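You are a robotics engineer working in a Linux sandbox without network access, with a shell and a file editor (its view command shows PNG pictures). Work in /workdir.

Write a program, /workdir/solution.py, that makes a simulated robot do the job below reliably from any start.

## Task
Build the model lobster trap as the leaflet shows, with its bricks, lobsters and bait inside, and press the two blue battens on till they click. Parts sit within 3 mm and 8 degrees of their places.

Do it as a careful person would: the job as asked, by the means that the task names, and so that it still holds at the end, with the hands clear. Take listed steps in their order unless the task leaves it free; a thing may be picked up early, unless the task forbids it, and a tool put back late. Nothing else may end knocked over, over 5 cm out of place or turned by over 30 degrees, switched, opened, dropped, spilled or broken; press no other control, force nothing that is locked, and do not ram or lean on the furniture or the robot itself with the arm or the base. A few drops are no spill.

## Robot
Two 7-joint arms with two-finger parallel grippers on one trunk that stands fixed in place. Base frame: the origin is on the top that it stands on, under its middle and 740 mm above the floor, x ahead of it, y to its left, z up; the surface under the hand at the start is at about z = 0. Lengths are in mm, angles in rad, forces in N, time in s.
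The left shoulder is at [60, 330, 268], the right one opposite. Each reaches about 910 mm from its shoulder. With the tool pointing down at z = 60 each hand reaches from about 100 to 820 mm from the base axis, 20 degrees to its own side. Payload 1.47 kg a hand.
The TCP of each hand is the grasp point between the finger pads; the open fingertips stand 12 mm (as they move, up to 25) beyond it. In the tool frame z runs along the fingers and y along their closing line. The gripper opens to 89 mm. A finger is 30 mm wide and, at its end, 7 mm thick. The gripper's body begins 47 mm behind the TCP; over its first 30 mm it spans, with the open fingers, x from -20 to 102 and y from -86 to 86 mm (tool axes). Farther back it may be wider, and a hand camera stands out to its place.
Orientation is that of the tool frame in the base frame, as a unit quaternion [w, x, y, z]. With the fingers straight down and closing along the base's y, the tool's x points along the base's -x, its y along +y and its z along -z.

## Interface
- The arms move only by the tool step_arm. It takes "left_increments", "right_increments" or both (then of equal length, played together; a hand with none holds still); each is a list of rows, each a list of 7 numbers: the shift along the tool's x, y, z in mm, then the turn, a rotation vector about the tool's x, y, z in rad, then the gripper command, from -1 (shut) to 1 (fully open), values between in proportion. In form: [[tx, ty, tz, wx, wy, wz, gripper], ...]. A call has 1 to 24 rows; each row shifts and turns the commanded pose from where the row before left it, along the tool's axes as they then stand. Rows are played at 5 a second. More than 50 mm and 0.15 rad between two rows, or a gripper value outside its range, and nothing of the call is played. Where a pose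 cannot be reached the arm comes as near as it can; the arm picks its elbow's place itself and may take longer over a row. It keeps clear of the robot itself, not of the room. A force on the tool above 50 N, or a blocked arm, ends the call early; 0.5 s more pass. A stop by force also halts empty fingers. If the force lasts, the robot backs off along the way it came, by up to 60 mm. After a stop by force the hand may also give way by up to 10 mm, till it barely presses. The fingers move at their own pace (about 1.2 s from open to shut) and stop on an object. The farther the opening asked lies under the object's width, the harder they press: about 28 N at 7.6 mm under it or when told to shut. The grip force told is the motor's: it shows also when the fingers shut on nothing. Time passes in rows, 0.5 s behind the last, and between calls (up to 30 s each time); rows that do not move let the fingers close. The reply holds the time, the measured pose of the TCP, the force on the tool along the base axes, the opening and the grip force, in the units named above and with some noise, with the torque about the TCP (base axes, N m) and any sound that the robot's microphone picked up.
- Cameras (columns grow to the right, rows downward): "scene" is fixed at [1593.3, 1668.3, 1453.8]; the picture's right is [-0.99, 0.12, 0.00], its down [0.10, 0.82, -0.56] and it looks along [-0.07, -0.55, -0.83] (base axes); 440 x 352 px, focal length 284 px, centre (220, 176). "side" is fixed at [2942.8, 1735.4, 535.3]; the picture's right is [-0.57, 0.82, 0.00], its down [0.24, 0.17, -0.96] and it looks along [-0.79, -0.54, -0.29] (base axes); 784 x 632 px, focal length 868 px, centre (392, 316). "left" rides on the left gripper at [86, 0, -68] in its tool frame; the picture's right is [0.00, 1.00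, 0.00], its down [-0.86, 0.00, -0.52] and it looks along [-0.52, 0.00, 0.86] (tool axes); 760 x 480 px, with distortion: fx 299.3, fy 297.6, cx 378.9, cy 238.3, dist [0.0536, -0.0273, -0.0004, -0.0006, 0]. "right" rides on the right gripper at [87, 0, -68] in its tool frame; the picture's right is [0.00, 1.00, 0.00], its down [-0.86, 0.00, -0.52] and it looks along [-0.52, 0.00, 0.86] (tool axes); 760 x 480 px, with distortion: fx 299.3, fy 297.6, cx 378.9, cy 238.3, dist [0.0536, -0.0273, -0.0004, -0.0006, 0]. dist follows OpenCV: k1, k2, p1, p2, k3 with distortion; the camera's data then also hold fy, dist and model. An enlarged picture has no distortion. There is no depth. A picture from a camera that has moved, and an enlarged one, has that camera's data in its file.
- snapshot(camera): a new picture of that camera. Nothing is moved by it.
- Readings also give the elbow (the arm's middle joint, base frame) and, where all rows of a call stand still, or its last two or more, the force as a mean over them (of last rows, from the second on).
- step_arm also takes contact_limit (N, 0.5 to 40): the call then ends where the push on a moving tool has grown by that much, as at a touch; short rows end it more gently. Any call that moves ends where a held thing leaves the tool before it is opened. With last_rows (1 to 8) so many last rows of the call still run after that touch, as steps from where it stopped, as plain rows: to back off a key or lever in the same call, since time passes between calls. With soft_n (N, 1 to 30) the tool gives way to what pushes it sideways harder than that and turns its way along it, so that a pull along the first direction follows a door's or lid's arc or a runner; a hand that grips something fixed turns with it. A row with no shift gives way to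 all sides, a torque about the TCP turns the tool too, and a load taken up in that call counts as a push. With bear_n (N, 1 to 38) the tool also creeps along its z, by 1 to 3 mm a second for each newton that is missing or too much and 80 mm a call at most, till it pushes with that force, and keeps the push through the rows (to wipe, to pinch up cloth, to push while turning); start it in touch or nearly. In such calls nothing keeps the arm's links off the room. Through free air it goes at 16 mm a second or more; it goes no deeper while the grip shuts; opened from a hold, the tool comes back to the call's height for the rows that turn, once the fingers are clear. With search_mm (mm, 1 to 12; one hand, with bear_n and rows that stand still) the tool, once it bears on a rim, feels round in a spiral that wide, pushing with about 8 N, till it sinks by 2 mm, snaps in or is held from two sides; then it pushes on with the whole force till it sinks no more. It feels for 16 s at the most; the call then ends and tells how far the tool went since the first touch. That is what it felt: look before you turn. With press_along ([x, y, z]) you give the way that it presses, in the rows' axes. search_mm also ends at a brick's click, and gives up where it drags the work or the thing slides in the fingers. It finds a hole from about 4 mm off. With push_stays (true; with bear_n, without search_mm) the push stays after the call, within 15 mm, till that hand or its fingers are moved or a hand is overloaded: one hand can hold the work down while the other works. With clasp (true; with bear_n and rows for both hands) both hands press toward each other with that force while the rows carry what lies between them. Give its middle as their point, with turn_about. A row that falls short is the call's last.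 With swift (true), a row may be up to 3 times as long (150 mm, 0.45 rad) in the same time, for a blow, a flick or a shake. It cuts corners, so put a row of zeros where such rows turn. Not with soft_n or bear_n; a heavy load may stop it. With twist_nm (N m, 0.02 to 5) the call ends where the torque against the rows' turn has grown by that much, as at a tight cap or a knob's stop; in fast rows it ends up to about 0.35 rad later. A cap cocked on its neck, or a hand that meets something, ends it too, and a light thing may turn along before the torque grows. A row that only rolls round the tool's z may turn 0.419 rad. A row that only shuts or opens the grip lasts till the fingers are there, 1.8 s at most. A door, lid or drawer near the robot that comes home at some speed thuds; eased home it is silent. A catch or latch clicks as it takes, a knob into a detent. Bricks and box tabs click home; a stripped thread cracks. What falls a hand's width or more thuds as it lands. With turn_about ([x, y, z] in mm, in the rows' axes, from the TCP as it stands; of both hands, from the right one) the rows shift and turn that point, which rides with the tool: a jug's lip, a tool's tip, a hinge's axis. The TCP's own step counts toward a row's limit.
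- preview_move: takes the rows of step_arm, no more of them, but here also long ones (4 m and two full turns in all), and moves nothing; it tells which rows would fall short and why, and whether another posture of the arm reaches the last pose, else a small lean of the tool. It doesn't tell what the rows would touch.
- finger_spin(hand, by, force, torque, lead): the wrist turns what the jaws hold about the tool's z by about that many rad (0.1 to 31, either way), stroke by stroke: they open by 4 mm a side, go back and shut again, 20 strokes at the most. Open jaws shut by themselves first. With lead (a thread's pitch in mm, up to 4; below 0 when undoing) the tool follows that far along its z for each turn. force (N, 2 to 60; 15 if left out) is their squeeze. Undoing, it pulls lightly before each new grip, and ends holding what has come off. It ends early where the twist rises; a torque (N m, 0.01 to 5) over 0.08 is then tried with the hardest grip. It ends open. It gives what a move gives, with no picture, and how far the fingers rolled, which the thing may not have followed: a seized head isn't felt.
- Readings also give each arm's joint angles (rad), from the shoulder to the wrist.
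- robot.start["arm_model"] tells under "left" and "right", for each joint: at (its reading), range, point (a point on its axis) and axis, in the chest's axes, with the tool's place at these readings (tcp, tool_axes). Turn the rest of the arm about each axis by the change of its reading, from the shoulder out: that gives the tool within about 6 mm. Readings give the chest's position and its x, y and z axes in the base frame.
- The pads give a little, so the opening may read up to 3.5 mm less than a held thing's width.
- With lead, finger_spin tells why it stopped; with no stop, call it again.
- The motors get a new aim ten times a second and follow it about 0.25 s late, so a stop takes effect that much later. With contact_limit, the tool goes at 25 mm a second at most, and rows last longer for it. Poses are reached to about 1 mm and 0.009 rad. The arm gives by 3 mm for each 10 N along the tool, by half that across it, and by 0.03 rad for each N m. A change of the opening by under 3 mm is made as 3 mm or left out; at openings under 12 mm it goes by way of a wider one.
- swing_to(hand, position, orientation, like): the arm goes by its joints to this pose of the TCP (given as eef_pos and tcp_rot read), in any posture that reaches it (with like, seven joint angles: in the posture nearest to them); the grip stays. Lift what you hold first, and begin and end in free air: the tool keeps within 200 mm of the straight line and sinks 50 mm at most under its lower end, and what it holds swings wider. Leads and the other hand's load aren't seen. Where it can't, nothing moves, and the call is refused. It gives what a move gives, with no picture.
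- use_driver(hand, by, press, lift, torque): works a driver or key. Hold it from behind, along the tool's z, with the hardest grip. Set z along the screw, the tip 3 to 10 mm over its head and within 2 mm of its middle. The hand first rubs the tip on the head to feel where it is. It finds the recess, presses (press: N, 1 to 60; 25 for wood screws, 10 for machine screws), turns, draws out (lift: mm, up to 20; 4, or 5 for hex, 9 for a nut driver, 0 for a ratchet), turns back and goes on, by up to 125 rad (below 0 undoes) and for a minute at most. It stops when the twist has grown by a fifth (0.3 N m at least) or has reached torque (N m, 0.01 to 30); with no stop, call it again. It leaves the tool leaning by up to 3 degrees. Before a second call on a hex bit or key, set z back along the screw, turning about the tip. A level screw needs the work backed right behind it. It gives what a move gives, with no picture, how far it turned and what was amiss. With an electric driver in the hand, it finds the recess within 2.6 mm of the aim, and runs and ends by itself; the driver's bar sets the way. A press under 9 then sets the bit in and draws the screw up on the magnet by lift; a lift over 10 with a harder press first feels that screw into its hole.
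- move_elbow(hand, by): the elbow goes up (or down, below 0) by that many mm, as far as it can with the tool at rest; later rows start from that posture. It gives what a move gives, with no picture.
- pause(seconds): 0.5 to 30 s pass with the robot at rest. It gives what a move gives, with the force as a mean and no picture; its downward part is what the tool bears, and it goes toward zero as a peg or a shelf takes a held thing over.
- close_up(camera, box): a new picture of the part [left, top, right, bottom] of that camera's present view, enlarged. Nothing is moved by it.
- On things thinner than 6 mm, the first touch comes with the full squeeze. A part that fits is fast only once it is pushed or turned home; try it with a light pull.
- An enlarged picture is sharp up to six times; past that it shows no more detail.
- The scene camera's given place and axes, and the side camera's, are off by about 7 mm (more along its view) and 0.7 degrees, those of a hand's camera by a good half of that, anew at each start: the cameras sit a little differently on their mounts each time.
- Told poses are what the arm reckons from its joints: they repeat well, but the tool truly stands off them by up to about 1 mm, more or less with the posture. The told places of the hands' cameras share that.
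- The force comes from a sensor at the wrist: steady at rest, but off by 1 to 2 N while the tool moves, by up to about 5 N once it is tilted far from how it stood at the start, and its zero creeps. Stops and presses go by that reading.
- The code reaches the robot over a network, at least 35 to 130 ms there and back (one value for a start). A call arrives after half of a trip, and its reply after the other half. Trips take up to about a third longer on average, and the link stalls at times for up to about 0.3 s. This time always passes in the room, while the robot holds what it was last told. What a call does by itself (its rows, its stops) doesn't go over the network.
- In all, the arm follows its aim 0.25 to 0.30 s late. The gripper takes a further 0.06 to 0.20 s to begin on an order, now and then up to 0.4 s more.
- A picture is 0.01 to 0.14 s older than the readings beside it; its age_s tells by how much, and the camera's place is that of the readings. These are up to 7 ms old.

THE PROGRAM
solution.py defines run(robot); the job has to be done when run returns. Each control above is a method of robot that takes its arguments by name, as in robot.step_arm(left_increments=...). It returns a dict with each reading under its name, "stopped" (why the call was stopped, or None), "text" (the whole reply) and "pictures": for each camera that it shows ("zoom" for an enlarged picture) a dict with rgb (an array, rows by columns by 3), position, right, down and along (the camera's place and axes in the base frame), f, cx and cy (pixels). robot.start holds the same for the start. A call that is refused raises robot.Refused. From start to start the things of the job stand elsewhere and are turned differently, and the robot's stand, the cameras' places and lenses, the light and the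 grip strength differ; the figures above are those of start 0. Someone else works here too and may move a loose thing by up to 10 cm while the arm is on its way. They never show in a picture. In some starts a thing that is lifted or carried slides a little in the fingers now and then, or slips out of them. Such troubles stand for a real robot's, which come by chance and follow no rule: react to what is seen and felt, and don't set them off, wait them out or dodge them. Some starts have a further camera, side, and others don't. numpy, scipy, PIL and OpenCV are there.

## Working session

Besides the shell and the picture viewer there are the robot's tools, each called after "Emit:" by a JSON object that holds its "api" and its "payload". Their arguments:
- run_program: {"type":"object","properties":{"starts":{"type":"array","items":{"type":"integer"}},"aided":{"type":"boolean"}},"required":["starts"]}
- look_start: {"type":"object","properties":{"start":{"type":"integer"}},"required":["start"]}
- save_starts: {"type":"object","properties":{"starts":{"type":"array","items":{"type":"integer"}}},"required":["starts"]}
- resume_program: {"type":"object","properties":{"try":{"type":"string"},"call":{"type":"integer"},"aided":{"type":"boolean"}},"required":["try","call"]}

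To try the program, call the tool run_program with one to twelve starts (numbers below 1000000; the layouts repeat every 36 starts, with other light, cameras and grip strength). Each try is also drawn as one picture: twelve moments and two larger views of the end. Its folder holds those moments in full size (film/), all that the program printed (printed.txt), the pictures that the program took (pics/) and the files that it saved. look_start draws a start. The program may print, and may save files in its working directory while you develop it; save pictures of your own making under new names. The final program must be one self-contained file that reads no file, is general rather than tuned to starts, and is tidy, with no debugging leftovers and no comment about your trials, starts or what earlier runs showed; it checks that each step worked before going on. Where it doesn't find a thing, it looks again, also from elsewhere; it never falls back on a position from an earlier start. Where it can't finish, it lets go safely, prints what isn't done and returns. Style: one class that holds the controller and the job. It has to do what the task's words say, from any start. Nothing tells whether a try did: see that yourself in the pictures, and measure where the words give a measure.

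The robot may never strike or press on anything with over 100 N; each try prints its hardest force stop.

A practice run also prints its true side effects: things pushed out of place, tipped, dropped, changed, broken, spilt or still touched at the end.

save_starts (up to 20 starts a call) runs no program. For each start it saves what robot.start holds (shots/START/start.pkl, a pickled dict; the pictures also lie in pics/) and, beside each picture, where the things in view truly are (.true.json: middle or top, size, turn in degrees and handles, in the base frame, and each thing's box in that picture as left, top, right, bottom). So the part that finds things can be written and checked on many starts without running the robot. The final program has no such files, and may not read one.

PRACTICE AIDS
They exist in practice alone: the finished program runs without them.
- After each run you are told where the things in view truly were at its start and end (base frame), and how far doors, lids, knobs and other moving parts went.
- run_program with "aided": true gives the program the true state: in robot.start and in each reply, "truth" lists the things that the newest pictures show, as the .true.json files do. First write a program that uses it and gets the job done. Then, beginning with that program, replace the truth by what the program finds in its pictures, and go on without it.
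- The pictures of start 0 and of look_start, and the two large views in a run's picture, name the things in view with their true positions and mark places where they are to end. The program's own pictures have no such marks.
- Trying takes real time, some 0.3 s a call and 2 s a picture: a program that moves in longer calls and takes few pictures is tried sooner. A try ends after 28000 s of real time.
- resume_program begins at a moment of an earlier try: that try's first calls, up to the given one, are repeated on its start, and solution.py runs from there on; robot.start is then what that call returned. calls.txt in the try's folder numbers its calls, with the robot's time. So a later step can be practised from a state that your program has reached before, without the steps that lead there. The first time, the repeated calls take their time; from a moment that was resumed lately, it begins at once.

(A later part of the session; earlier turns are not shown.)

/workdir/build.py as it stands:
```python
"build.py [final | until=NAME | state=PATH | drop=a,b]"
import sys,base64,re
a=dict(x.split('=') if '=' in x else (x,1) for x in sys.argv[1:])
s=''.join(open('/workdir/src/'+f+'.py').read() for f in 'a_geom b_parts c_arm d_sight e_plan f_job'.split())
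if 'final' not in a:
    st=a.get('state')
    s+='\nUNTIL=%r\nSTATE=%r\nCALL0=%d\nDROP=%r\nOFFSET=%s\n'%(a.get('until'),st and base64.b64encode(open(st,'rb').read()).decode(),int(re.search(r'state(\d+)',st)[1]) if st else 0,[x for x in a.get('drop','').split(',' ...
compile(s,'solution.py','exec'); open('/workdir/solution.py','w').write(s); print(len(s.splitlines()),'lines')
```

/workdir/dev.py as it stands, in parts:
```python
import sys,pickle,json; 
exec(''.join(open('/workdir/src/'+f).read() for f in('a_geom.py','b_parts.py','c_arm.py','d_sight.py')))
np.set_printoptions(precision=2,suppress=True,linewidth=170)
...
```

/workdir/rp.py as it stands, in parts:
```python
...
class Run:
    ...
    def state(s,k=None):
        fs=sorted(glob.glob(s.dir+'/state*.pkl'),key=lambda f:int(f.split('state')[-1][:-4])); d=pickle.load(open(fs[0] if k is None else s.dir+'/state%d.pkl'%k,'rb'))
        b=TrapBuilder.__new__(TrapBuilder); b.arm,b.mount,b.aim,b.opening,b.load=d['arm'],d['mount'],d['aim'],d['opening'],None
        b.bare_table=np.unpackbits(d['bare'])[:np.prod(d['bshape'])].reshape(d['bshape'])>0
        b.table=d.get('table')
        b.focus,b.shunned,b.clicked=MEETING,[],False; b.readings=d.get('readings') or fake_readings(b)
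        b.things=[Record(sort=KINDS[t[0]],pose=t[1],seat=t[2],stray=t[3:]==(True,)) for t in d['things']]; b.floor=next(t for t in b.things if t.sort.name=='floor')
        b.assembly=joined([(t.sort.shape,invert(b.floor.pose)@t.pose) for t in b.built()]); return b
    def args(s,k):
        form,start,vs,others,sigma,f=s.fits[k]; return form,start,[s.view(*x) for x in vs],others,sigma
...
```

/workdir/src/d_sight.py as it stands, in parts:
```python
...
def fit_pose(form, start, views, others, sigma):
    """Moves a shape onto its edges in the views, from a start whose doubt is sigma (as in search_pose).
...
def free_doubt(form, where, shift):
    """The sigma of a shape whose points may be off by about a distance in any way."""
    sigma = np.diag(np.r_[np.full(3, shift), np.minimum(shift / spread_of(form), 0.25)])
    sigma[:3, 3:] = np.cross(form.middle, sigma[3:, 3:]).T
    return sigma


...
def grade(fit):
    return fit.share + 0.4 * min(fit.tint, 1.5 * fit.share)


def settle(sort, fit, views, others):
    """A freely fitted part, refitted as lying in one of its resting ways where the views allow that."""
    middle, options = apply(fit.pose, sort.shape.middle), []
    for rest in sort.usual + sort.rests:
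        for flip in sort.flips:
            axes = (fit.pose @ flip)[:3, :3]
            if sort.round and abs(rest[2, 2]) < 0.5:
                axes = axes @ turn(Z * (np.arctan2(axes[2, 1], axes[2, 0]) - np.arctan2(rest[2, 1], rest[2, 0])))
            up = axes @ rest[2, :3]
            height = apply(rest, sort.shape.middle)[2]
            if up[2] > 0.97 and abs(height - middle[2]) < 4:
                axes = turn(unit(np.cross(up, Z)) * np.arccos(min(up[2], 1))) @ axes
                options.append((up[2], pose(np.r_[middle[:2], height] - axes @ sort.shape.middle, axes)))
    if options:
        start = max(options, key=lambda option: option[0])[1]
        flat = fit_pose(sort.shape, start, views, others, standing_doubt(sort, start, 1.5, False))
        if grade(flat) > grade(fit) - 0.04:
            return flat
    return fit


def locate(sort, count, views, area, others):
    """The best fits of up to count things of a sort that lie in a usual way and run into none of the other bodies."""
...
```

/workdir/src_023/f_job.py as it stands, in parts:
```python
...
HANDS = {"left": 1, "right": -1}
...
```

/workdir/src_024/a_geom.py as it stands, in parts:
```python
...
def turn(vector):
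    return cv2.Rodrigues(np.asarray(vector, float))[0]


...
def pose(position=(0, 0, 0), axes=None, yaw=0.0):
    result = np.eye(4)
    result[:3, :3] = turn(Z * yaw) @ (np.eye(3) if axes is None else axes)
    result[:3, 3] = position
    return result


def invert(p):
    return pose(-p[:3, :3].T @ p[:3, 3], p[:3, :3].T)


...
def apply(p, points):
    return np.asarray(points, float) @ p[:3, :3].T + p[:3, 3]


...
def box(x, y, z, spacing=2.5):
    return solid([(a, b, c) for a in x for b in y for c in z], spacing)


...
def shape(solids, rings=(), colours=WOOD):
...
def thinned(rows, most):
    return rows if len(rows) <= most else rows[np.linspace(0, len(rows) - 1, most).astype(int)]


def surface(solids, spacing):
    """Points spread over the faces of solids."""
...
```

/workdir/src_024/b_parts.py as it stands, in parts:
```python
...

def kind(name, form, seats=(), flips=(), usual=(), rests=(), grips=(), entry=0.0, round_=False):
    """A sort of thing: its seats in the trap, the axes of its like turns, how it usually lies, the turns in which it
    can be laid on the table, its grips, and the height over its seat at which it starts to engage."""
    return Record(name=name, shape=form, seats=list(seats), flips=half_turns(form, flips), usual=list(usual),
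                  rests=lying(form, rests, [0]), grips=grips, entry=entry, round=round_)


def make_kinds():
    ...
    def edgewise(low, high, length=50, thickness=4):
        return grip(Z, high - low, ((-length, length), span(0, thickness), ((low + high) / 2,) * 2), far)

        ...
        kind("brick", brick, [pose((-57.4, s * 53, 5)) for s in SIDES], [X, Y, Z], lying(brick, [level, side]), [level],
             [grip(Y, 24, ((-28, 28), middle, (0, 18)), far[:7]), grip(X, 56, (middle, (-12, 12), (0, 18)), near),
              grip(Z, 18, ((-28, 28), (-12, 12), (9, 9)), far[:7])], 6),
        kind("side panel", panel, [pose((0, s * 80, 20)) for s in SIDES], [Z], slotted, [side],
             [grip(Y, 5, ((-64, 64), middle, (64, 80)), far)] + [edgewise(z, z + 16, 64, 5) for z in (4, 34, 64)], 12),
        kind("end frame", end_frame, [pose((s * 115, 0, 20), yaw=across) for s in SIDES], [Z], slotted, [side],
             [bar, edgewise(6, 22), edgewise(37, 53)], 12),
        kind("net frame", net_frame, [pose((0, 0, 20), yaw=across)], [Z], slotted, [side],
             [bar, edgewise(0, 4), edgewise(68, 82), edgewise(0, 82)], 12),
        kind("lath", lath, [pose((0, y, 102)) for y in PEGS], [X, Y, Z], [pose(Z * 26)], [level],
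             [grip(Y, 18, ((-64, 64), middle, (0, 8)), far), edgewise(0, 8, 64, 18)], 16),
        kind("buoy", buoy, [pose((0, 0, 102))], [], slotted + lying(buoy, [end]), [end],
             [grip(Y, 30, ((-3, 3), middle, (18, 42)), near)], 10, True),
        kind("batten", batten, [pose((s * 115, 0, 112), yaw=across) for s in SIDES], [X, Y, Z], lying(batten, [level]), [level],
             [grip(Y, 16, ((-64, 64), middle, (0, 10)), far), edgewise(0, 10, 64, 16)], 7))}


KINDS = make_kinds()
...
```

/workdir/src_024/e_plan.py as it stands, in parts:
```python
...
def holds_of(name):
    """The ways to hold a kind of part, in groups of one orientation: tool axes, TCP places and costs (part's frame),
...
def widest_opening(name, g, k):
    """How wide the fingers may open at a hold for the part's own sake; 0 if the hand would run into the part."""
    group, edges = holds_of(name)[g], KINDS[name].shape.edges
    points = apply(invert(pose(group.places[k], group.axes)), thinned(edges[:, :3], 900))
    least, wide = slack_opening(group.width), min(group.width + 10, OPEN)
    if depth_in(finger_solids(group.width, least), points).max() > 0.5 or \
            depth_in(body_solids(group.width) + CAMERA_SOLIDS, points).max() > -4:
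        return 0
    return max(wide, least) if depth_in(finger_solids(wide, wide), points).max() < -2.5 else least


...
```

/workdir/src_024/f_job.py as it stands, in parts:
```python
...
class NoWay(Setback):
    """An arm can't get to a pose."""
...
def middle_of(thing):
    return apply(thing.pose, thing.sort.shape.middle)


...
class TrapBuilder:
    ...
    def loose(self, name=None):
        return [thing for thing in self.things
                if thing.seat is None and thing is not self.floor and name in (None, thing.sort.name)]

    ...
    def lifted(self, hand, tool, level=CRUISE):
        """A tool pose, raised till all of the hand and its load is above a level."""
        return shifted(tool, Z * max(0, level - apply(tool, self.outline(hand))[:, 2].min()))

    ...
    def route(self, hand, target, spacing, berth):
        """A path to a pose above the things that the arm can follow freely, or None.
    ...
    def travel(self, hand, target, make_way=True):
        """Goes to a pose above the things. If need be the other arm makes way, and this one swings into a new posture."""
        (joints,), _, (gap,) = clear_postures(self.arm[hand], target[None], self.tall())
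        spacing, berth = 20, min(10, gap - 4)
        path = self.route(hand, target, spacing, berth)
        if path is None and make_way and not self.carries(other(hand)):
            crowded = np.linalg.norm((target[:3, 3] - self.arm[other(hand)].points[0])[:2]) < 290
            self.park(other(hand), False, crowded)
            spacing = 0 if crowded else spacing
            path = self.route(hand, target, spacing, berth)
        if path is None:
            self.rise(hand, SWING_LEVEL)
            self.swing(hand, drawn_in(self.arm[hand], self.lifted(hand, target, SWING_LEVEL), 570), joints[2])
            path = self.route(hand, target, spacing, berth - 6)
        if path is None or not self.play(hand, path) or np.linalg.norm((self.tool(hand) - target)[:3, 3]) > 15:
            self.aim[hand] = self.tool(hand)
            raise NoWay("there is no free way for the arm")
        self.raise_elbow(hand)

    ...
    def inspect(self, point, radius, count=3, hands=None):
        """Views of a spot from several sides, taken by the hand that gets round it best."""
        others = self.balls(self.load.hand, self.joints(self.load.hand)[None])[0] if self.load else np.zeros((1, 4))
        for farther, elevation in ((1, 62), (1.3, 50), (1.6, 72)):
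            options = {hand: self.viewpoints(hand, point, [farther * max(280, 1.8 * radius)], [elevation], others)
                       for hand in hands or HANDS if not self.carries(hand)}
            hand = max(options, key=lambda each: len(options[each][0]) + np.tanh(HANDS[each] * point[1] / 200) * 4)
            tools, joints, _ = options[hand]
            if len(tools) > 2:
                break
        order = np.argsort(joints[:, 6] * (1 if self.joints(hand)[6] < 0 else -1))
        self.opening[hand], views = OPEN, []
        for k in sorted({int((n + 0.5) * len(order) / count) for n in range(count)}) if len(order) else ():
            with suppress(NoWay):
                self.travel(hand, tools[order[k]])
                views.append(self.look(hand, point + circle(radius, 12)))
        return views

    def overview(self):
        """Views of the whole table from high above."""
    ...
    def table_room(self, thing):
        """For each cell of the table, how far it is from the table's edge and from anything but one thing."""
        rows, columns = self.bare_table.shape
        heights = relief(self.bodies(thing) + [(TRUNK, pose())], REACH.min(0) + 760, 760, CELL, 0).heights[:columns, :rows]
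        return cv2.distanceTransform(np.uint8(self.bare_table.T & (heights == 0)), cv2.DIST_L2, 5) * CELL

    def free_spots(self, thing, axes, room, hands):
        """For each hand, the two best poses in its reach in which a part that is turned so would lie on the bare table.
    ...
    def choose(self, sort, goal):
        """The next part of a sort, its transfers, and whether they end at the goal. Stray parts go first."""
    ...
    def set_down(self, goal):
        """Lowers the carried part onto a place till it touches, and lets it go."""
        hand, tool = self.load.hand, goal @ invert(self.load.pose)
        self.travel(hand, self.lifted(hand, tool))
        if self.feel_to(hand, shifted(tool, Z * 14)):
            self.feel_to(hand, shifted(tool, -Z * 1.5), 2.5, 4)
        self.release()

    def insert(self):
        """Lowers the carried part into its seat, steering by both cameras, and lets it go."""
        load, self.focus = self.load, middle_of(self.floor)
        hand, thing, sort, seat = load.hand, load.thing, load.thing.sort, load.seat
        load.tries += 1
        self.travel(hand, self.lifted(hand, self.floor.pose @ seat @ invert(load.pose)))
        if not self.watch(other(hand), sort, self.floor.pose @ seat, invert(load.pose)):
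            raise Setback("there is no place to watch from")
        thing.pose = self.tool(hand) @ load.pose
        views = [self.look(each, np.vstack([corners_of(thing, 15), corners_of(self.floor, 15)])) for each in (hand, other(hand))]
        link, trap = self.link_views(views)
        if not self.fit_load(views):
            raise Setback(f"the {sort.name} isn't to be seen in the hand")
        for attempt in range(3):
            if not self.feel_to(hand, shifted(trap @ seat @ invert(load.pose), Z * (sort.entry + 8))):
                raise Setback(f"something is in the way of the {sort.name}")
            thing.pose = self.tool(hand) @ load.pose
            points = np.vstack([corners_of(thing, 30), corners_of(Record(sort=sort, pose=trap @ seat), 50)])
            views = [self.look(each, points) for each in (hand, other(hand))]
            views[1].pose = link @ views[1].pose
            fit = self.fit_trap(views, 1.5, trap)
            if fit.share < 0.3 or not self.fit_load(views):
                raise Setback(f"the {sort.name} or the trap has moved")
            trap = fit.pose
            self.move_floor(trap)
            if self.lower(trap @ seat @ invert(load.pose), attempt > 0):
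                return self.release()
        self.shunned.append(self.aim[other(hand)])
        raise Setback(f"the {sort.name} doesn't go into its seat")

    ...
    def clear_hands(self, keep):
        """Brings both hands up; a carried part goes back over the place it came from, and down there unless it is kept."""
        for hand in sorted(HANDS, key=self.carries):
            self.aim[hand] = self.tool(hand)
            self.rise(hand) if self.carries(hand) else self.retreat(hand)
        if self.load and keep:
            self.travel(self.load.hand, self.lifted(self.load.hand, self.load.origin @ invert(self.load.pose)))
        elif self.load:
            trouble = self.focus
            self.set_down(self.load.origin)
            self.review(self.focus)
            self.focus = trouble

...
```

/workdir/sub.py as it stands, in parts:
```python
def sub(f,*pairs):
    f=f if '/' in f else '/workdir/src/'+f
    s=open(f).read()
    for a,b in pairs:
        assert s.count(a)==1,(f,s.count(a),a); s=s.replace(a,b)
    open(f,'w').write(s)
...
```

```bash
cd /workdir && export OPENBLAS_NUM_THREADS=1; python - <<'E'
from sub import *
sub('d_sight.py',('''def settle(sort, fit, views, others):
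    """A freely fitted part, refitted as lying in one of its resting ways where the views allow that."""
    middle, options = apply(fit.pose, sort.shape.middle), []
''','''def best_roll(sort, fit, views, others):
    """A block has much the same outline however it is rolled about its length, so a middling fit is tried at all rolls."""
    form, fits = sort.shape, [fit]
    for angle in np.arange(1, 6) * np.pi / 6 if len(sort.flips) == 4 and fit.tint > 0.5 and 0.3 < fit.share < 0.8 else ():
        start = fit.pose @ pose(form.middle, turn(X * angle)) @ pose(-form.middle)
        fits.append(fit_pose(form, start, views, others, free_doubt(form, start, 3)))
    return max(fits, key=lambda each: grade(each) + 0.04 * (each is fit))


def settle(sort, fit, views, others):
    """A freely fitted part, refitted as lying in one of its resting ways where the views allow that."""
    fit = best_roll(sort, fit, views, others)
    middle, options = apply(fit.pose, sort.shape.middle), []
'''))
sub('f_job.py',("attempt > 0):","attempt > 0 and load.tries == 1):"),
("        spacing, berth = 20, min(10, gap - 4)\n","        spacing, berth = 20, np.clip(gap - 4, -2, 10)\n"),
("path = self.route(hand, target, spacing, berth - 6)","path = self.route(hand, target, spacing, max(berth - 6, -2))"),
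('''            self.travel(self.load.hand, self.lifted(self.load.hand, self.load.origin @ invert(self.load.pose)))
        elif self.load:
            trouble = self.focus
            self.set_down(self.load.origin)
''','''            with suppress(NoWay):
                self.travel(self.load.hand, self.lifted(self.load.hand, self.load.origin @ invert(self.load.pose)))
        elif self.load:
            trouble = self.focus
            self.put_back()
'''),
('''    def insert(self):
''','''    def put_back(self):
        """Sets the carried part down where it came from or, if the arm can't get there, on a free spot."""
        load = self.load
        spots = self.free_spots(load.thing, load.origin[:3, :3], self.table_room(load.thing), [load.hand])
        for where in [load.origin] + [where for where, _ in spots]:
            with suppress(NoWay):
                return self.set_down(where)
        raise NoWay(f"there is no place to put the {load.thing.sort.name} down")

    def insert(self):
'''))
sub('b_parts.py',("[bar, edgewise(0, 4), edgewise(68, 82), edgewise(0, 82)], 12),","[bar, edgewise(68, 82, 50, 16), edgewise(0, 82, 50, 16)], 12, net=box((-51, 51), (-2, 2), (4, 68))),"),
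("entry=0.0, round_=False):","entry=0.0, round_=False, net=None):"),
('''    can be laid on the table, its grips, and the height over its seat at which it starts to engage."""
''','''    can be laid on the table, its grips, and the height over its seat at which it starts to engage. A net is a solid
    that stops the fingers but hides nothing."""
    skin = np.vstack([thinned(form.edges[:, :3], 900)] + ([surface([net], 4)] if net else []))
'''),
("grips=grips, entry=entry, round=round_)","grips=grips, entry=entry, round=round_, skin=skin)"))
sub('e_plan.py',('''    group, edges = holds_of(name)[g], KINDS[name].shape.edges
    points = apply(invert(pose(group.places[k], group.axes)), thinned(edges[:, :3], 900))
''','''    group = holds_of(name)[g]
    points = apply(invert(pose(group.places[k], group.axes)), KINDS[name].skin)
'''))
E
ls runs/024_start71/state*; cat > t44.py <<'E'
from rp import *
R=Run('024_start71'); sort=KINDS['net frame']
b=R.state(311); goal=b.floor.pose@sort.seats[0]; th=b.loose('net frame')[0]
rng=np.random.default_rng(1)
def show(tag):
    t0=time.process_time()
    try:
        thing,plans,final=b.choose(sort,goal)
        print(tag,final,'%.1fs'%(time.process_time()-t0),*['%s %.2f w%d o%d hold %s z %s'%(p.hand,p.cost,p.width,p.opening,p.hold[:3,3].round(),p.hold[:3,2].round(2)) for p in plans],sep=' | ')
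    except Setback as e: print(tag,e)
show('real')
for k in range(10):
    ax=turn(Z*rng.uniform(0,6.3))@sort.rests[0][:3,:3]
    sp=b.free_spots(th,ax,b.table_room(th),HANDS); th.pose=sp[k%4][0]; show(middle_of(th).round())
R=Run('024_start58'); sort=KINDS['brick']
for k in (123,127):
    _,_,views,others,_=R.args(k); f=settle(sort,R.fits[k][5],views,others); print(k,f.share,f.pose[2,:3],apply(f.pose,sort.shape.middle))
_,_,views,others,area=R.args(6); print([(round(f.share,2),f.pose[2,:3]) for f in locate(sort,2,views,area,others)])
E
python t44.py
```

```text
runs/024_start71/state109.pkl
runs/024_start71/state133.pkl
runs/024_start71/state150.pkl
runs/024_start71/state166.pkl
runs/024_start71/state186.pkl
runs/024_start71/state209.pkl
runs/024_start71/state233.pkl
runs/024_start71/state256.pkl
runs/024_start71/state278.pkl
runs/024_start71/state297.pkl
runs/024_start71/state311.pkl
runs/024_start71/state326.pkl
runs/024_start71/state341.pkl
runs/024_start71/state356.pkl
runs/024_start71/state371.pkl
runs/024_start71/state408.pkl
runs/024_start71/state433.pkl
runs/024_start71/state453.pkl
runs/024_start71/state46.pkl
runs/024_start71/state473.pkl
runs/024_start71/state495.pkl
runs/024_start71/state518.pkl
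runs/024_start71/state549.pkl
runs/024_start71/state68.pkl
runs/024_start71/state89.pkl
real | True | 10.6s | left 2.89 w14 o19 hold [-28. -27.  75.] z [0. 1. 0.] | right 1.59 w16 o26 hold [16.  0. 89.] z [ 0.  0. -1.]
[460. 435.   8.] | True | 6.5s | left 3.22 w82 o88 hold [-28.   9.  41.] z [-0. -1.  0.] | right 1.60 w16 o26 hold [16.  0. 90.] z [ 0.  0. -1.]
[242. 400.   8.] | True | 6.5s | left 5.32 w82 o88 hold [-39.  17.  41.] z [-0.5  -0.87  0.  ] | right 1.60 w16 o26 hold [16.  0. 90.] z [ 0.  0. -1.]
[ 180. -528.    8.] | True | 5.5s | right 3.41 w14 o19 hold [-28. -27.  75.] z [0. 1. 0.] | left 1.88 w16 o26 hold [16.  0. 90.] z [ 0.  0. -1.]
[ 278. -588.    8.] | True | 6.5s | right 2.79 w14 o19 hold [28. 27. 75.] z [-0. -1.  0.] | left 1.88 w16 o26 hold [16.  0. 90.] z [ 0.  0. -1.]
[230. 385.   8.] | True | 8.1s | right 6.50 w82 o88 hold [-38. -18.  41.] z [-0.5   0.87  0.  ] | left 1.88 w16 o26 hold [16.  0. 90.] z [ 0.  0. -1.]
[ 175. -512.    8.] | True | 7.0s | right 4.75 w82 o87 hold [ 42. -17.  41.] z [0. 1. 0.] | left 1.34 w16 o26 hold [-0.  0. 89.] z [ 0.  0. -1.]
[ 198. -528.    8.] | True | 5.8s | right 3.91 w82 o88 hold [-28.  -9.  41.] z [0. 1. 0.] | left 1.88 w16 o26 hold [16.  0. 90.] z [ 0.  0. -1.]
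[ 270. -580.    8.] | True | 7.1s | right 3.00 w14 o19 hold [ 28. -27.  75.] z [0. 1. 0.] | left 1.88 w16 o26 hold [16.  0. 89.] z [ 0.  0. -1.]
[468. 435.   8.] | True | 6.1s | left 3.34 w82 o88 hold [ 28. -11.  41.] z [0. 1. 0.] | right 1.60 w16 o26 hold [16.  0. 90.] z [ 0.  0. -1.]
[358. 430.   8.] | True | 6.5s | left 2.99 w14 o19 hold [28. 27. 75.] z [-0. -1.  0.] | right 1.59 w16 o26 hold [16.  0. 89.] z [ 0.  0. -1.]
123 0.9472219186603953 [ 0.  1. -0.] [699.18 298.51  11.72]
127 0.9220863619522763 [ 0.  1. -0.] [699.23 298.46  11.61]
[(np.float64(0.92), array([-0., -0.,  1.])), (np.float64(0.87), array([-0.  , -0.63, -0.78]))]
```

```bash
cd /workdir && export OPENBLAS_NUM_THREADS=1; python - <<'E'
from sub import *
sub('b_parts.py',("net=box((-51, 51), (-2, 2), (4, 68))","net=box((-51, 51), (-3, 3), (4, 68))"))
E
python t44.py | head -6; python build.py "drop=net frame,batten"; rm -rf src_025; cp -r src src_025
```

```text
real | True | 10.2s | left 3.00 w14 o19 hold [28. 28. 75.] z [-0. -1.  0.] | right 1.59 w16 o26 hold [16.  0. 89.] z [ 0.  0. -1.]
[460. 435.   8.] | True | 6.2s | left 3.22 w82 o88 hold [-28.   9.  41.] z [-0. -1.  0.] | right 1.60 w16 o26 hold [16.  0. 90.] z [ 0.  0. -1.]
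[242. 400.   8.] | True | 6.5s | left 5.32 w82 o88 hold [-39.  17.  41.] z [-0.5  -0.87  0.  ] | right 1.60 w16 o26 hold [16.  0. 90.] z [ 0.  0. -1.]
[ 180. -528.    8.] | True | 4.9s | right 3.46 w14 o19 hold [ 28. -28.  75.] z [0. 1. 0.] | left 1.88 w16 o26 hold [16.  0. 89.] z [ 0.  0. -1.]
[ 278. -588.    8.] | True | 6.3s | right 2.90 w14 o19 hold [28. 28. 75.] z [-0. -1.  0.] | left 1.88 w16 o26 hold [16.  0. 90.] z [ 0.  0. -1.]
[230. 385.   8.] | True | 7.9s | right 6.50 w82 o88 hold [-38. -18.  41.] z [-0.5   0.87  0.  ] | left 1.88 w16 o26 hold [16.  0. 90.] z [ 0.  0. -1.]
2312 lines
```

Emit:
{"api": "run_program", "payload": {"starts": [36,37,38,40,41,42,43,44,45,46,47,48], "aided": true}}

```text
start 36: the program ran to its end; ended at 946 s after 505 calls; force stops 0; side effects: none; picture: runs/025_start36/film.png
truly, at the start (base frame, mm): trap floor middle [495.0, 69.0, 23.0], turned 166.0 degrees; side panel middle [433.0, -234.0, 52.0], turned 90.0 degrees; side panel middle [383.0, -234.0, 52.0], turned 90.0 degrees; top lath middle [629.0, -233.0, 30.0], turned 90.0 degrees; top lath middle [583.0, -234.0, 30.0], turned 90.0 degrees; top lath middle [537.0, -234.0, 30.0], turned 90.0 degrees; top lath middle [491.0, -234.0, 30.0], turned 90.0 degrees; end frame middle [435.0, 265.0, 61.0], turned 90.0 degrees; end frame middle [435.0, 355.0, 61.0], turned 90.0 degrees; net frame middle [435.0, 310.0, 53.0], turned 90.0 degrees; ballast brick middle [560.0, 270.0, 27.0], turned 90.0 degrees; toy lobster middle [635.0, 290.0, 21.0], turned 90.0 degrees; ballast brick middle [560.0, 355.0, 27.0], turned 90.0 degrees; toy lobster middle [635.0, 400.0, 21.0], turned 90.0 degrees; bait bead middle [565.0, 425.0, 32.0], turned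 90.0 degrees; model buoy middle [584.0, 575.0, 15.0], turned 179.0 degrees
truly, at the end (base frame, mm): trap floor middle [496.0, 69.0, 23.0], turned 166.0 degrees; side panel middle [516.0, 147.0, 55.0], turned 166.0 degrees; side panel middle [477.0, -8.0, 55.0], turned 166.0 degrees; top lath middle [483.0, 18.0, 107.0], turned 166.0 degrees; top lath middle [500.0, 88.0, 107.0], turned 166.0 degrees; top lath middle [492.0, 52.0, 107.0], turned 166.0 degrees; top lath middle [509.0, 122.0, 107.0], turned 166.0 degrees; end frame middle [385.0, 97.0, 64.0], turned -14.0 degrees; end frame middle [608.0, 42.0, 64.0], turned -14.0 degrees; net frame middle [496.0, 70.0, 56.0], turned 166.0 degrees; ballast brick middle [539.0, 4.0, 15.0], turned 166.0 degrees; toy lobster middle [451.0, 118.0, 19.0], turned 166.0 degrees; ballast brick middle [565.0, 107.0, 15.0], turned 166.0 degrees; toy lobster middle [433.0, 48.0, 19.0], turned 166.0 degrees; bait bead middle [552.0, 56.0, 20.0], turned 12.0 degrees; model buoy middle [496.0, 70.0, 138.0], turned 37.0 degrees

start 37: the program ran to its end; ended at 1536 s after 645 calls; force stops 0; side effects: none; picture: runs/025_start37/film.png
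truly, at the start (base frame, mm): trap floor middle [495.0, 60.0, 23.0], turned 79.0 degrees; side panel middle [436.0, -247.0, 52.0], turned 88.0 degrees; side panel middle [386.0, -245.0, 52.0], turned 88.0 degrees; top lath middle [632.0, -255.0, 30.0], turned 88.0 degrees; top lath middle [586.0, -253.0, 30.0], turned 88.0 degrees; top lath middle [540.0, -251.0, 30.0], turned 88.0 degrees; top lath middle [494.0, -249.0, 30.0], turned 88.0 degrees; end frame middle [404.0, 261.0, 61.0], turned 91.0 degrees; end frame middle [403.0, 351.0, 61.0], turned 91.0 degrees; net frame middle [403.0, 306.0, 53.0], turned 91.0 degrees; ballast brick middle [690.0, 332.0, 9.0], turned 86.0 degrees; toy lobster middle [604.0, 288.0, 21.0], turned 91.0 degrees; ballast brick middle [514.0, 315.0, 27.0], turned -28.0 degrees; toy lobster middle [602.0, 398.0, 21.0], turned 91.0 degrees; bait bead middle [508.0, 397.0, 32.0], turned -115.0 degrees; model buoy middle [532.0, 472.0, 53.0], turned 91.0 degrees
truly, at the end (base frame, mm): trap floor middle [495.0, 59.0, 23.0], turned 79.0 degrees; side panel middle [577.0, 44.0, 55.0], turned 79.0 degrees; side panel middle [416.0, 75.0, 55.0], turned -101.0 degrees; top lath middle [632.0, -255.0, 30.0], turned 88.0 degrees; top lath middle [586.0, -253.0, 30.0], turned 88.0 degrees; top lath middle [540.0, -251.0, 30.0], turned 88.0 degrees; top lath middle [494.0, -249.0, 30.0], turned 88.0 degrees; end frame middle [517.0, 172.0, 64.0], turned 79.0 degrees; end frame middle [473.0, -54.0, 64.0], turned 79.0 degrees; net frame middle [522.0, 120.0, 89.0], turned 82.0 degrees; ballast brick middle [432.0, 12.0, 15.0], turned -101.0 degrees; toy lobster middle [470.0, 121.0, 19.0], turned 78.0 degrees; ballast brick middle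 [536.0, -7.0, 15.0], turned 79.0 degrees; toy lobster middle [541.0, 108.0, 19.0], turned 76.0 degrees; bait bead middle [485.0, 3.0, 20.0], turned 45.0 degrees; model buoy middle [532.0, 472.0, 53.0], turned 91.0 degrees
Stopped because a net frame isn't to be found. Not fitted: net frame, lath, lath, lath, lath, buoy, batten, batten.

start 38: the program ran to its end; ended at 1195 s after 561 calls; force stops 0; side effects: none; picture: runs/025_start38/film.png
truly, at the start (base frame, mm): trap floor middle [477.0, -39.0, 23.0], turned 91.0 degrees; side panel middle [434.0, -352.0, 52.0], turned 90.0 degrees; side panel middle [384.0, -352.0, 52.0], turned 90.0 degrees; top lath middle [630.0, -353.0, 30.0], turned 90.0 degrees; top lath middle [584.0, -353.0, 30.0], turned 90.0 degrees; top lath middle [538.0, -352.0, 30.0], turned 90.0 degrees; top lath middle [492.0, -352.0, 30.0], turned 90.0 degrees; end frame middle [431.0, 168.0, 61.0], turned 87.0 degrees; end frame middle [436.0, 258.0, 61.0], turned 87.0 degrees; net frame middle [433.0, 213.0, 53.0], turned 87.0 degrees; ballast brick middle [708.0, 317.0, 9.0], turned 94.0 degrees; toy lobster middle [632.0, 182.0, 21.0], turned 87.0 degrees; ballast brick middle [543.0, 170.0, 27.0], turned 157.0 degrees; toy lobster middle [638.0, 292.0, 21.0], turned 87.0 degrees; bait bead middle [557.0, 331.0, 32.0], turned -96.0 degrees; model buoy middle [573.0, 370.0, 53.0], turned 87.0 degrees
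truly, at the end (base frame, mm): trap floor middle [477.0, -39.0, 23.0], turned 91.0 degrees; side panel middle [557.0, -38.0, 55.0], turned 91.0 degrees; side panel middle [397.0, -41.0, 55.0], turned 91.0 degrees; top lath middle [459.0, -39.0, 107.0], turned 91.0 degrees; top lath middle [496.0, -39.0, 107.0], turned 91.0 degrees; top lath middle [531.0, -37.0, 107.0], turned -89.0 degrees; top lath middle [423.0, -39.0, 107.0], turned 91.0 degrees; end frame middle [475.0, 76.0, 64.0], turned 91.0 degrees; end frame middle [479.0, -154.0, 64.0], turned -89.0 degrees; net frame middle [477.0, -39.0, 56.0], turned -89.0 degrees; ballast brick middle [424.0, -98.0, 15.0], turned 91.0 degrees; toy lobster middle [511.0, 18.0, 19.0], turned 91.0 degrees; ballast brick middle [531.0, -95.0, 15.0], turned 91.0 degrees; toy lobster middle [439.0, 16.0, 19.0], turned 91.0 degrees; bait bead middle [478.0, -96.0, 20.0], turned 80.0 degrees; model buoy middle [477.0, -39.0, 138.0], turned 106.0 degrees
Stopped because there is no free way for the arm. Not fitted: batten, batten.

start 40: the program ran to its end; ended at 878 s after 370 calls; force stops 0; side effects: none; picture: runs/025_start40/film.png
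truly, at the start (base frame, mm): trap floor middle [511.0, 76.0, 23.0], turned 95.0 degrees; side panel middle [448.0, -253.0, 52.0], turned 90.0 degrees; side panel middle [398.0, -253.0, 52.0], turned 90.0 degrees; top lath middle [644.0, -253.0, 30.0], turned 90.0 degrees; top lath middle [598.0, -253.0, 30.0], turned 90.0 degrees; top lath middle [552.0, -253.0, 30.0], turned 90.0 degrees; top lath middle [506.0, -253.0, 30.0], turned 90.0 degrees; end frame middle [435.0, 265.0, 61.0], turned 90.0 degrees; end frame middle [435.0, 355.0, 61.0], turned 90.0 degrees; net frame middle [435.0, 310.0, 53.0], turned 90.0 degrees; ballast brick middle [560.0, 270.0, 27.0], turned 90.0 degrees; toy lobster middle [635.0, 290.0, 21.0], turned 90.0 degrees; ballast brick middle [560.0, 355.0, 27.0], turned 90.0 degrees; toy lobster middle [635.0, 400.0, 21.0], turned 90.0 degrees; bait bead middle [561.0, 414.0, 32.0], turned -80.0 degrees; model buoy middle [619.0, 574.0, 15.0], turned -1.0 degrees
truly, at the end (base frame, mm): trap floor middle [511.0, 75.0, 23.0], turned 95.0 degrees; side panel middle [591.0, 82.0, 55.0], turned -85.0 degrees; side panel middle [432.0, 69.0, 55.0], turned 95.0 degrees; top lath middle [644.0, -253.0, 30.0], turned 90.0 degrees; top lath middle [598.0, -253.0, 30.0], turned 90.0 degrees; top lath middle [552.0, -253.0, 30.0], turned 90.0 degrees; top lath middle [506.0, -253.0, 30.0], turned 90.0 degrees; end frame middle [521.0, -39.0, 64.0], turned -85.0 degrees; end frame middle [502.0, 190.0, 64.0], turned 95.0 degrees; net frame middle [416.0, 354.0, 72.0], turned 21.0 degrees; ballast brick middle [464.0, 13.0, 15.0], turned 95.0 degrees; toy lobster middle [471.0, 128.0, 19.0], turned 95.0 degrees; ballast brick middle [569.0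, 22.0, 15.0], turned 94.0 degrees; toy lobster middle [543.0, 134.0, 19.0], turned 95.0 degrees; bait bead middle [516.0, 17.0, 20.0], turned 118.0 degrees; model buoy middle [619.0, 574.0, 15.0], turned -1.0 degrees
Stopped because the fingers can't get at the net frame. Not fitted: net frame, lath, lath, lath, lath, buoy, batten, batten.

start 41: the program ran to its end; ended at 1608 s after 928 calls; force stops 0; side effects: none; picture: runs/025_start41/film.png
truly, at the start (base frame, mm): trap floor middle [525.0, 27.0, 23.0], turned 87.0 degrees; side panel middle [436.0, -267.0, 52.0], turned 88.0 degrees; side panel middle [386.0, -266.0, 52.0], turned 88.0 degrees; top lath middle [632.0, -273.0, 30.0], turned 88.0 degrees; top lath middle [586.0, -272.0, 30.0], turned 88.0 degrees; top lath middle [540.0, -270.0, 30.0], turned 88.0 degrees; top lath middle [494.0, -269.0, 30.0], turned 88.0 degrees; end frame middle [435.0, 215.0, 61.0], turned 90.0 degrees; end frame middle [435.0, 305.0, 61.0], turned 90.0 degrees; net frame middle [435.0, 260.0, 53.0], turned 90.0 degrees; ballast brick middle [560.0, 220.0, 27.0], turned 90.0 degrees; toy lobster middle [635.0, 240.0, 21.0], turned 90.0 degrees; ballast brick middle [582.0, 309.0, 27.0], turned -96.0 degrees; toy lobster middle [635.0, 350.0, 21.0], turned 90.0 degrees; bait bead middle [552.0, 407.0, 32.0], turned -155.0 degrees; model buoy middle [599.0, 507.0, 15.0], turned -28.0 degrees
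truly, at the end (base frame, mm): trap floor middle [537.0, 31.0, 23.0], turned 89.0 degrees; side panel middle [617.0, 30.0, 55.0], turned 89.0 degrees; side panel middle [457.0, 32.0, 55.0], turned 89.0 degrees; top lath middle [484.0, 32.0, 115.0], turned -91.0 degrees; top lath middle [556.0, 31.0, 115.0], turned -91.0 degrees; top lath middle [592.0, 30.0, 115.0], turned 89.0 degrees; top lath middle [520.0, 31.0, 115.0], turned -91.0 degrees; end frame middle [539.0, 150.0, 65.0], turned 89.0 degrees; end frame middle [536.0, -84.0, 64.0], turned -91.0 degrees; net frame middle [537.0, 31.0, 56.0], turned 89.0 degrees; ballast brick middle [483.0, -26.0, 15.0], turned 90.0 degrees; toy lobster middle [502.0, 87.0, 19.0], turned 89.0 degrees; ballast brick middle [590.0, -28.0, 15.0], turned -91.0 degrees; toy lobster middle [574.0, 86.0, 19.0], turned 89.0 degrees; bait bead middle [536.0, -28.0, 20.0], turned -144.0 degrees; model buoy middle [538.0, -4.0, 129.0], turned -173.0 degrees
Stopped because the batten doesn't click. Not fitted: batten, batten.

start 42: the program ran to its end; ended at 1362 s after 641 calls; force stops 0; side effects: none; picture: runs/025_start42/film.png
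truly, at the start (base frame, mm): trap floor middle [563.0, 51.0, 23.0], turned 5.0 degrees; side panel middle [450.0, -249.0, 52.0], turned 88.0 degrees; side panel middle [400.0, -247.0, 52.0], turned 88.0 degrees; top lath middle [646.0, -255.0, 30.0], turned 88.0 degrees; top lath middle [600.0, -254.0, 30.0], turned 88.0 degrees; top lath middle [554.0, -252.0, 30.0], turned 88.0 degrees; top lath middle [508.0, -251.0, 30.0], turned 88.0 degrees; end frame middle [435.0, 265.0, 61.0], turned 90.0 degrees; end frame middle [435.0, 355.0, 61.0], turned 90.0 degrees; net frame middle [435.0, 310.0, 53.0], turned 90.0 degrees; ballast brick middle [560.0, 270.0, 27.0], turned 90.0 degrees; toy lobster middle [635.0, 290.0, 21.0], turned 90.0 degrees; ballast brick middle [566.0, 328.0, 27.0], turned -169.0 degrees; toy lobster middle [635.0, 400.0, 21.0], turned 90.0 degrees; bait bead middle [539.0, 455.0, 32.0], turned -131.0 degrees; model buoy middle [569.0, 577.0, 15.0], turned -1.0 degrees
truly, at the end (base frame, mm): trap floor middle [563.0, 51.0, 23.0], turned 5.0 degrees; side panel middle [571.0, -28.0, 55.0], turned 5.0 degrees; side panel middle [555.0, 131.0, 55.0], turned 5.0 degrees; top lath middle [558.0, 105.0, 107.0], turned 6.0 degrees; top lath middle [562.0, 69.0, 107.0], turned -174.0 degrees; top lath middle [565.0, 33.0, 107.0], turned -175.0 degrees; top lath middle [569.0, -3.0, 107.0], turned -175.0 degrees; end frame middle [449.0, 40.0, 64.0], turned -175.0 degrees; end frame middle [678.0, 62.0, 64.0], turned -175.0 degrees; net frame middle [563.0, 51.0, 56.0], turned 6.0 degrees; ballast brick middle [502.0, 98.0, 15.0], turned 5.0 degrees; toy lobster middle [616.0, 92.0, 19.0], turned 5.0 degrees; ballast brick middle [511.0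, -7.0, 15.0], turned 5.0 degrees; toy lobster middle [623.0, 20.0, 19.0], turned 5.0 degrees; bait bead middle [506.0, 46.0, 20.0], turned -107.0 degrees; model buoy middle [563.0, 51.0, 138.0], turned 164.0 degrees
Stopped because the fingers can't get at the batten. Not fitted: batten.

start 43: the program ran to its end; ended at 1663 s after 727 calls; force stops 0; side effects: none; picture: runs/025_start43/film.png
truly, at the start (base frame, mm): trap floor middle [474.0, 54.0, 23.0], turned 100.0 degrees; side panel middle [432.0, -248.0, 52.0], turned 91.0 degrees; side panel middle [382.0, -249.0, 52.0], turned 91.0 degrees; top lath middle [628.0, -243.0, 30.0], turned 91.0 degrees; top lath middle [582.0, -244.0, 30.0], turned 91.0 degrees; top lath middle [536.0, -246.0, 30.0], turned 91.0 degrees; top lath middle [490.0, -247.0, 30.0], turned 91.0 degrees; end frame middle [423.0, 270.0, 61.0], turned 87.0 degrees; end frame middle [427.0, 359.0, 61.0], turned 87.0 degrees; net frame middle [425.0, 314.0, 53.0], turned 87.0 degrees; ballast brick middle [708.0, 259.0, 12.0], turned -93.0 degrees; toy lobster middle [624.0, 284.0, 21.0], turned 87.0 degrees; ballast brick middle [533.0, 313.0, 27.0], turned -68.0 degrees; toy lobster middle [630.0, 394.0, 21.0], turned 87.0 degrees; bait bead middle [561.0, 422.0, 32.0], turned 87.0 degrees; model buoy middle [564.0, 472.0, 53.0], turned 87.0 degrees
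truly, at the end (base frame, mm): trap floor middle [474.0, 53.0, 23.0], turned 100.0 degrees; side panel middle [553.0, 67.0, 55.0], turned 100.0 degrees; side panel middle [396.0, 39.0, 55.0], turned 100.0 degrees; top lath middle [417.0, 68.0, 104.0], turned 103.0 degrees; top lath middle [454.0, 69.0, 106.0], turned 105.0 degrees; top lath middle [488.0, 71.0, 107.0], turned 101.0 degrees; top lath middle [523.0, 96.0, 100.0], turned 95.0 degrees; end frame middle [494.0, -60.0, 64.0], turned -80.0 degrees; end frame middle [449.0, 169.0, 30.0], turned 100.0 degrees; net frame middle [473.0, 57.0, 57.0], turned -80.0 degrees; ballast brick middle [433.0, -12.0, 15.0], turned -80.0 degrees; toy lobster middle [429.0, 103.0, 19.0], turned 100.0 degrees; ballast brick middle [537.0, 6.0, 15.0], turned -80.0 degrees; toy lobster middle [501.0, 115.0, 19.0], turned 100.0 degrees; bait bead middle [485.0, -3.0, 20.0], turned -118.0 degrees; model buoy middle [471.0, 70.0, 138.0], turned 176.0 degrees
Stopped because the fingers can't get at the batten. Not fitted: batten.

start 44: the program ran to its end; ended at 1154 s after 553 calls; force stops 0; side effects: none; picture: runs/025_start44/film.png
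truly, at the start (base frame, mm): trap floor middle [503.0, -123.0, 23.0], turned 157.0 degrees; side panel middle [431.0, -425.0, 52.0], turned 88.0 degrees; side panel middle [382.0, -424.0, 52.0], turned 88.0 degrees; top lath middle [627.0, -430.0, 30.0], turned 88.0 degrees; top lath middle [581.0, -429.0, 30.0], turned 88.0 degrees; top lath middle [535.0, -428.0, 30.0], turned 88.0 degrees; top lath middle [489.0, -427.0, 30.0], turned 88.0 degrees; end frame middle [435.0, 65.0, 61.0], turned 90.0 degrees; end frame middle [435.0, 155.0, 61.0], turned 90.0 degrees; net frame middle [435.0, 110.0, 53.0], turned 90.0 degrees; ballast brick middle [560.0, 70.0, 27.0], turned 90.0 degrees; toy lobster middle [635.0, 90.0, 21.0], turned 90.0 degrees; ballast brick middle [546.0, 141.0, 27.0], turned -75.0 degrees; toy lobster middle [635.0, 200.0, 21.0], turned 90.0 degrees; bait bead middle [565.0, 225.0, 32.0], turned 90.0 degrees; model buoy middle [565.0, 275.0, 53.0], turned 90.0 degrees
truly, at the end (base frame, mm): trap floor middle [503.0, -123.0, 23.0], turned 157.0 degrees; side panel middle [534.0, -50.0, 55.0], turned 157.0 degrees; side panel middle [472.0, -197.0, 55.0], turned 157.0 degrees; top lath middle [483.0, -173.0, 107.0], turned 157.0 degrees; top lath middle [510.0, -107.0, 107.0], turned 157.0 degrees; top lath middle [523.0, -74.0, 107.0], turned 157.0 degrees; top lath middle [497.0, -140.0, 107.0], turned 157.0 degrees; end frame middle [609.0, -168.0, 64.0], turned -23.0 degrees; end frame middle [397.0, -79.0, 64.0], turned -23.0 degrees; net frame middle [503.0, -123.0, 56.0], turned 157.0 degrees; ballast brick middle [577.0, -96.0, 15.0], turned 157.0 degrees; toy lobster middle [437.0, -135.0, 19.0], turned 157.0 degrees; ballast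 brick middle [535.0, -194.0, 15.0], turned 157.0 degrees; toy lobster middle [465.0, -69.0, 19.0], turned 157.0 degrees; bait bead middle [557.0, -146.0, 20.0], turned 3.0 degrees; model buoy middle [503.0, -123.0, 138.0], turned -133.0 degrees

start 45: the program ran to its end; ended at 1391 s after 818 calls; force stops 0; side effects: none; picture: runs/025_start45/film.png
truly, at the start (base frame, mm): trap floor middle [505.0, 66.0, 23.0], turned 89.0 degrees; side panel middle [428.0, -235.0, 52.0], turned 90.0 degrees; side panel middle [378.0, -235.0, 52.0], turned 90.0 degrees; top lath middle [624.0, -235.0, 30.0], turned 90.0 degrees; top lath middle [578.0, -235.0, 30.0], turned 90.0 degrees; top lath middle [532.0, -235.0, 30.0], turned 90.0 degrees; top lath middle [486.0, -235.0, 30.0], turned 90.0 degrees; end frame middle [430.0, 269.0, 61.0], turned 95.0 degrees; end frame middle [422.0, 359.0, 61.0], turned 95.0 degrees; net frame middle [426.0, 314.0, 53.0], turned 95.0 degrees; ballast brick middle [512.0, 214.0, 9.0], turned 178.0 degrees; toy lobster middle [627.0, 313.0, 21.0], turned 95.0 degrees; ballast brick middle [546.0, 370.0, 27.0], turned 95.0 degrees; toy lobster middle [617.0, 422.0, 21.0], turned 95.0 degrees; bait bead middle [530.0, 434.0, 32.0], turned 41.0 degrees; model buoy middle [540.0, 490.0, 53.0], turned 95.0 degrees
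truly, at the end (base frame, mm): trap floor middle [510.0, 67.0, 23.0], turned 90.0 degrees; side panel middle [590.0, 68.0, 55.0], turned 90.0 degrees; side panel middle [430.0, 66.0, 55.0], turned 90.0 degrees; top lath middle [457.0, 67.0, 115.0], turned 90.0 degrees; top lath middle [492.0, 67.0, 115.0], turned 90.0 degrees; top lath middle [564.0, 68.0, 115.0], turned 90.0 degrees; top lath middle [529.0, 68.0, 115.0], turned 90.0 degrees; end frame middle [512.0, -48.0, 64.0], turned -90.0 degrees; end frame middle [509.0, 186.0, 65.0], turned 90.0 degrees; net frame middle [510.0, 67.0, 56.0], turned 91.0 degrees; ballast brick middle [564.0, 10.0, 15.0], turned -89.0 degrees; toy lobster middle [474.0, 123.0, 19.0], turned 90.0 degrees; ballast brick middle [458.0, 9.0, 15.0], turned 90.0 degrees; toy lobster middle [545.0, 123.0, 19.0], turned 91.0 degrees; bait bead middle [511.0, 9.0, 20.0], turned -156.0 degrees; model buoy middle [511.0, 22.0, 128.0], turned -179.0 degrees
Stopped because the batten doesn't click. Not fitted: batten, batten.

start 46: the program ran to its end; ended at 917 s after 417 calls; force stops 0; side effects: none; picture: runs/025_start46/film.png
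truly, at the start (base frame, mm): trap floor middle [473.0, -33.0, 23.0], turned 90.0 degrees; side panel middle [438.0, -322.0, 52.0], turned 87.0 degrees; side panel middle [388.0, -319.0, 52.0], turned 87.0 degrees; top lath middle [634.0, -332.0, 30.0], turned 87.0 degrees; top lath middle [588.0, -330.0, 30.0], turned 87.0 degrees; top lath middle [542.0, -328.0, 30.0], turned 87.0 degrees; top lath middle [496.0, -325.0, 30.0], turned 87.0 degrees; end frame middle [410.0, 168.0, 61.0], turned 88.0 degrees; end frame middle [414.0, 257.0, 61.0], turned 88.0 degrees; net frame middle [412.0, 212.0, 53.0], turned 88.0 degrees; ballast brick middle [681.0, 381.0, 22.0], turned 152.0 degrees; toy lobster middle [611.0, 184.0, 21.0], turned 88.0 degrees; ballast brick middle [528.0, 238.0, 27.0], turned 5.0 degrees; toy lobster middle [616.0, 294.0, 21.0], turned 88.0 degrees; bait bead middle [547.0, 322.0, 32.0], turned 88.0 degrees; model buoy middle [549.0, 372.0, 53.0], turned 88.0 degrees
truly, at the end (base frame, mm): trap floor middle [474.0, -34.0, 23.0], turned 90.0 degrees; side panel middle [553.0, -34.0, 55.0], turned 90.0 degrees; side panel middle [393.0, -34.0, 55.0], turned 90.0 degrees; top lath middle [634.0, -332.0, 30.0], turned 87.0 degrees; top lath middle [588.0, -330.0, 30.0], turned 87.0 degrees; top lath middle [542.0, -328.0, 30.0], turned 87.0 degrees; top lath middle [496.0, -325.0, 30.0], turned 87.0 degrees; end frame middle [474.0, 81.0, 64.0], turned 90.0 degrees; end frame middle [474.0, -151.0, 64.0], turned -90.0 degrees; net frame middle [405.0, -69.0, 95.0], turned 2.0 degrees; ballast brick middle [421.0, -92.0, 15.0], turned 90.0 degrees; toy lobster middle [509.0, 22.0, 19.0], turned 90.0 degrees; ballast brick middle [527.0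, -91.0, 15.0], turned -90.0 degrees; toy lobster middle [437.0, 22.0, 19.0], turned 90.0 degrees; bait bead middle [474.0, -91.0, 20.0], turned -91.0 degrees; model buoy middle [549.0, 372.0, 53.0], turned 88.0 degrees
Stopped because a net frame isn't to be found. Not fitted: net frame, lath, lath, lath, lath, buoy, batten, batten.

start 47: the program ran to its end; ended at 1121 s after 544 calls; force stops 0; side effects: none; picture: runs/025_start47/film.png
truly, at the start (base frame, mm): trap floor middle [539.0, 86.0, 23.0], turned -3.0 degrees; side panel middle [429.0, -203.0, 52.0], turned 97.0 degrees; side panel middle [379.0, -209.0, 52.0], turned 97.0 degrees; top lath middle [624.0, -180.0, 30.0], turned 97.0 degrees; top lath middle [578.0, -185.0, 30.0], turned 97.0 degrees; top lath middle [532.0, -191.0, 30.0], turned 97.0 degrees; top lath middle [487.0, -196.0, 30.0], turned 97.0 degrees; end frame middle [435.0, 265.0, 61.0], turned 90.0 degrees; end frame middle [435.0, 355.0, 61.0], turned 90.0 degrees; net frame middle [435.0, 310.0, 53.0], turned 90.0 degrees; ballast brick middle [560.0, 270.0, 27.0], turned 90.0 degrees; toy lobster middle [635.0, 290.0, 21.0], turned 90.0 degrees; ballast brick middle [560.0, 355.0, 27.0], turned 90.0 degrees; toy lobster middle [635.0, 400.0, 21.0], turned 90.0 degrees; bait bead middle [565.0, 425.0, 32.0], turned 90.0 degrees; model buoy middle [565.0, 475.0, 53.0], turned 90.0 degrees
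truly, at the end (base frame, mm): trap floor middle [539.0, 86.0, 23.0], turned -3.0 degrees; side panel middle [536.0, 6.0, 55.0], turned -2.0 degrees; side panel middle [543.0, 166.0, 55.0], turned 178.0 degrees; top lath middle [542.0, 140.0, 107.0], turned 178.0 degrees; top lath middle [537.0, 32.0, 107.0], turned -2.0 degrees; top lath middle [540.0, 103.0, 107.0], turned -2.0 degrees; top lath middle [538.0, 68.0, 107.0], turned -2.0 degrees; end frame middle [654.0, 81.0, 64.0], turned 178.0 degrees; end frame middle [424.0, 91.0, 64.0], turned 177.0 degrees; net frame middle [539.0, 86.0, 56.0], turned 178.0 degrees; ballast brick middle [484.0, 142.0, 15.0], turned -3.0 degrees; toy lobster middle [594.0, 47.0, 19.0], turned -2.0 degrees; ballast brick middle [479.0, 36.0, 15.0], turned -2.0 degrees; toy lobster middle [596.0, 119.0, 19.0], turned -2.0 degrees; bait bead middle [481.0, 88.0, 20.0], turned 20.0 degrees; model buoy middle [540.0, 86.0, 138.0], turned 148.0 degrees

start 48: the program ran to its end; ended at 999 s after 524 calls; force stops 0; side effects: none; picture: runs/025_start48/film.png
truly, at the start (base frame, mm): trap floor middle [491.0, -45.0, 23.0], turned 88.0 degrees; side panel middle [437.0, -347.0, 52.0], turned 88.0 degrees; side panel middle [387.0, -345.0, 52.0], turned 88.0 degrees; top lath middle [633.0, -354.0, 30.0], turned 88.0 degrees; top lath middle [587.0, -352.0, 30.0], turned 88.0 degrees; top lath middle [541.0, -351.0, 30.0], turned 88.0 degrees; top lath middle [495.0, -349.0, 30.0], turned 88.0 degrees; end frame middle [440.0, 162.0, 61.0], turned 91.0 degrees; end frame middle [439.0, 252.0, 61.0], turned 91.0 degrees; net frame middle [440.0, 207.0, 53.0], turned 91.0 degrees; ballast brick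 middle [565.0, 170.0, 27.0], turned 91.0 degrees; toy lobster middle [640.0, 191.0, 21.0], turned 91.0 degrees; ballast brick middle [564.0, 255.0, 27.0], turned 91.0 degrees; toy lobster middle [638.0, 301.0, 21.0], turned 91.0 degrees; bait bead middle [581.0, 350.0, 32.0], turned 64.0 degrees; model buoy middle [639.0, 478.0, 15.0], turned -105.0 degrees
truly, at the end (base frame, mm): trap floor middle [491.0, -45.0, 23.0], turned 88.0 degrees; side panel middle [570.0, -48.0, 55.0], turned 88.0 degrees; side panel middle [411.0, -43.0, 55.0], turned 88.0 degrees; top lath middle [473.0, -45.0, 107.0], turned 88.0 degrees; top lath middle [545.0, -47.0, 107.0], turned 88.0 degrees; top lath middle [510.0, -46.0, 107.0], turned 88.0 degrees; top lath middle [438.0, -44.0, 107.0], turned 88.0 degrees; end frame middle [487.0, -160.0, 64.0], turned -92.0 degrees; end frame middle [495.0, 69.0, 64.0], turned 88.0 degrees; net frame middle [491.0, -45.0, 56.0], turned -92.0 degrees; ballast brick middle [543.0, -105.0, 15.0], turned 88.0 degrees; toy lobster middle [457.0, 12.0, 19.0], turned 88.0 degrees; ballast brick middle [436.0, -101.0, 15.0], turned 89.0 degrees; toy lobster middle [529.0, 9.0, 19.0], turned 89.0 degrees; bait bead middle [489.0, -103.0, 20.0], turned 53.0 degrees; model buoy middle [491.0, -46.0, 138.0], turned 133.0 degrees
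```

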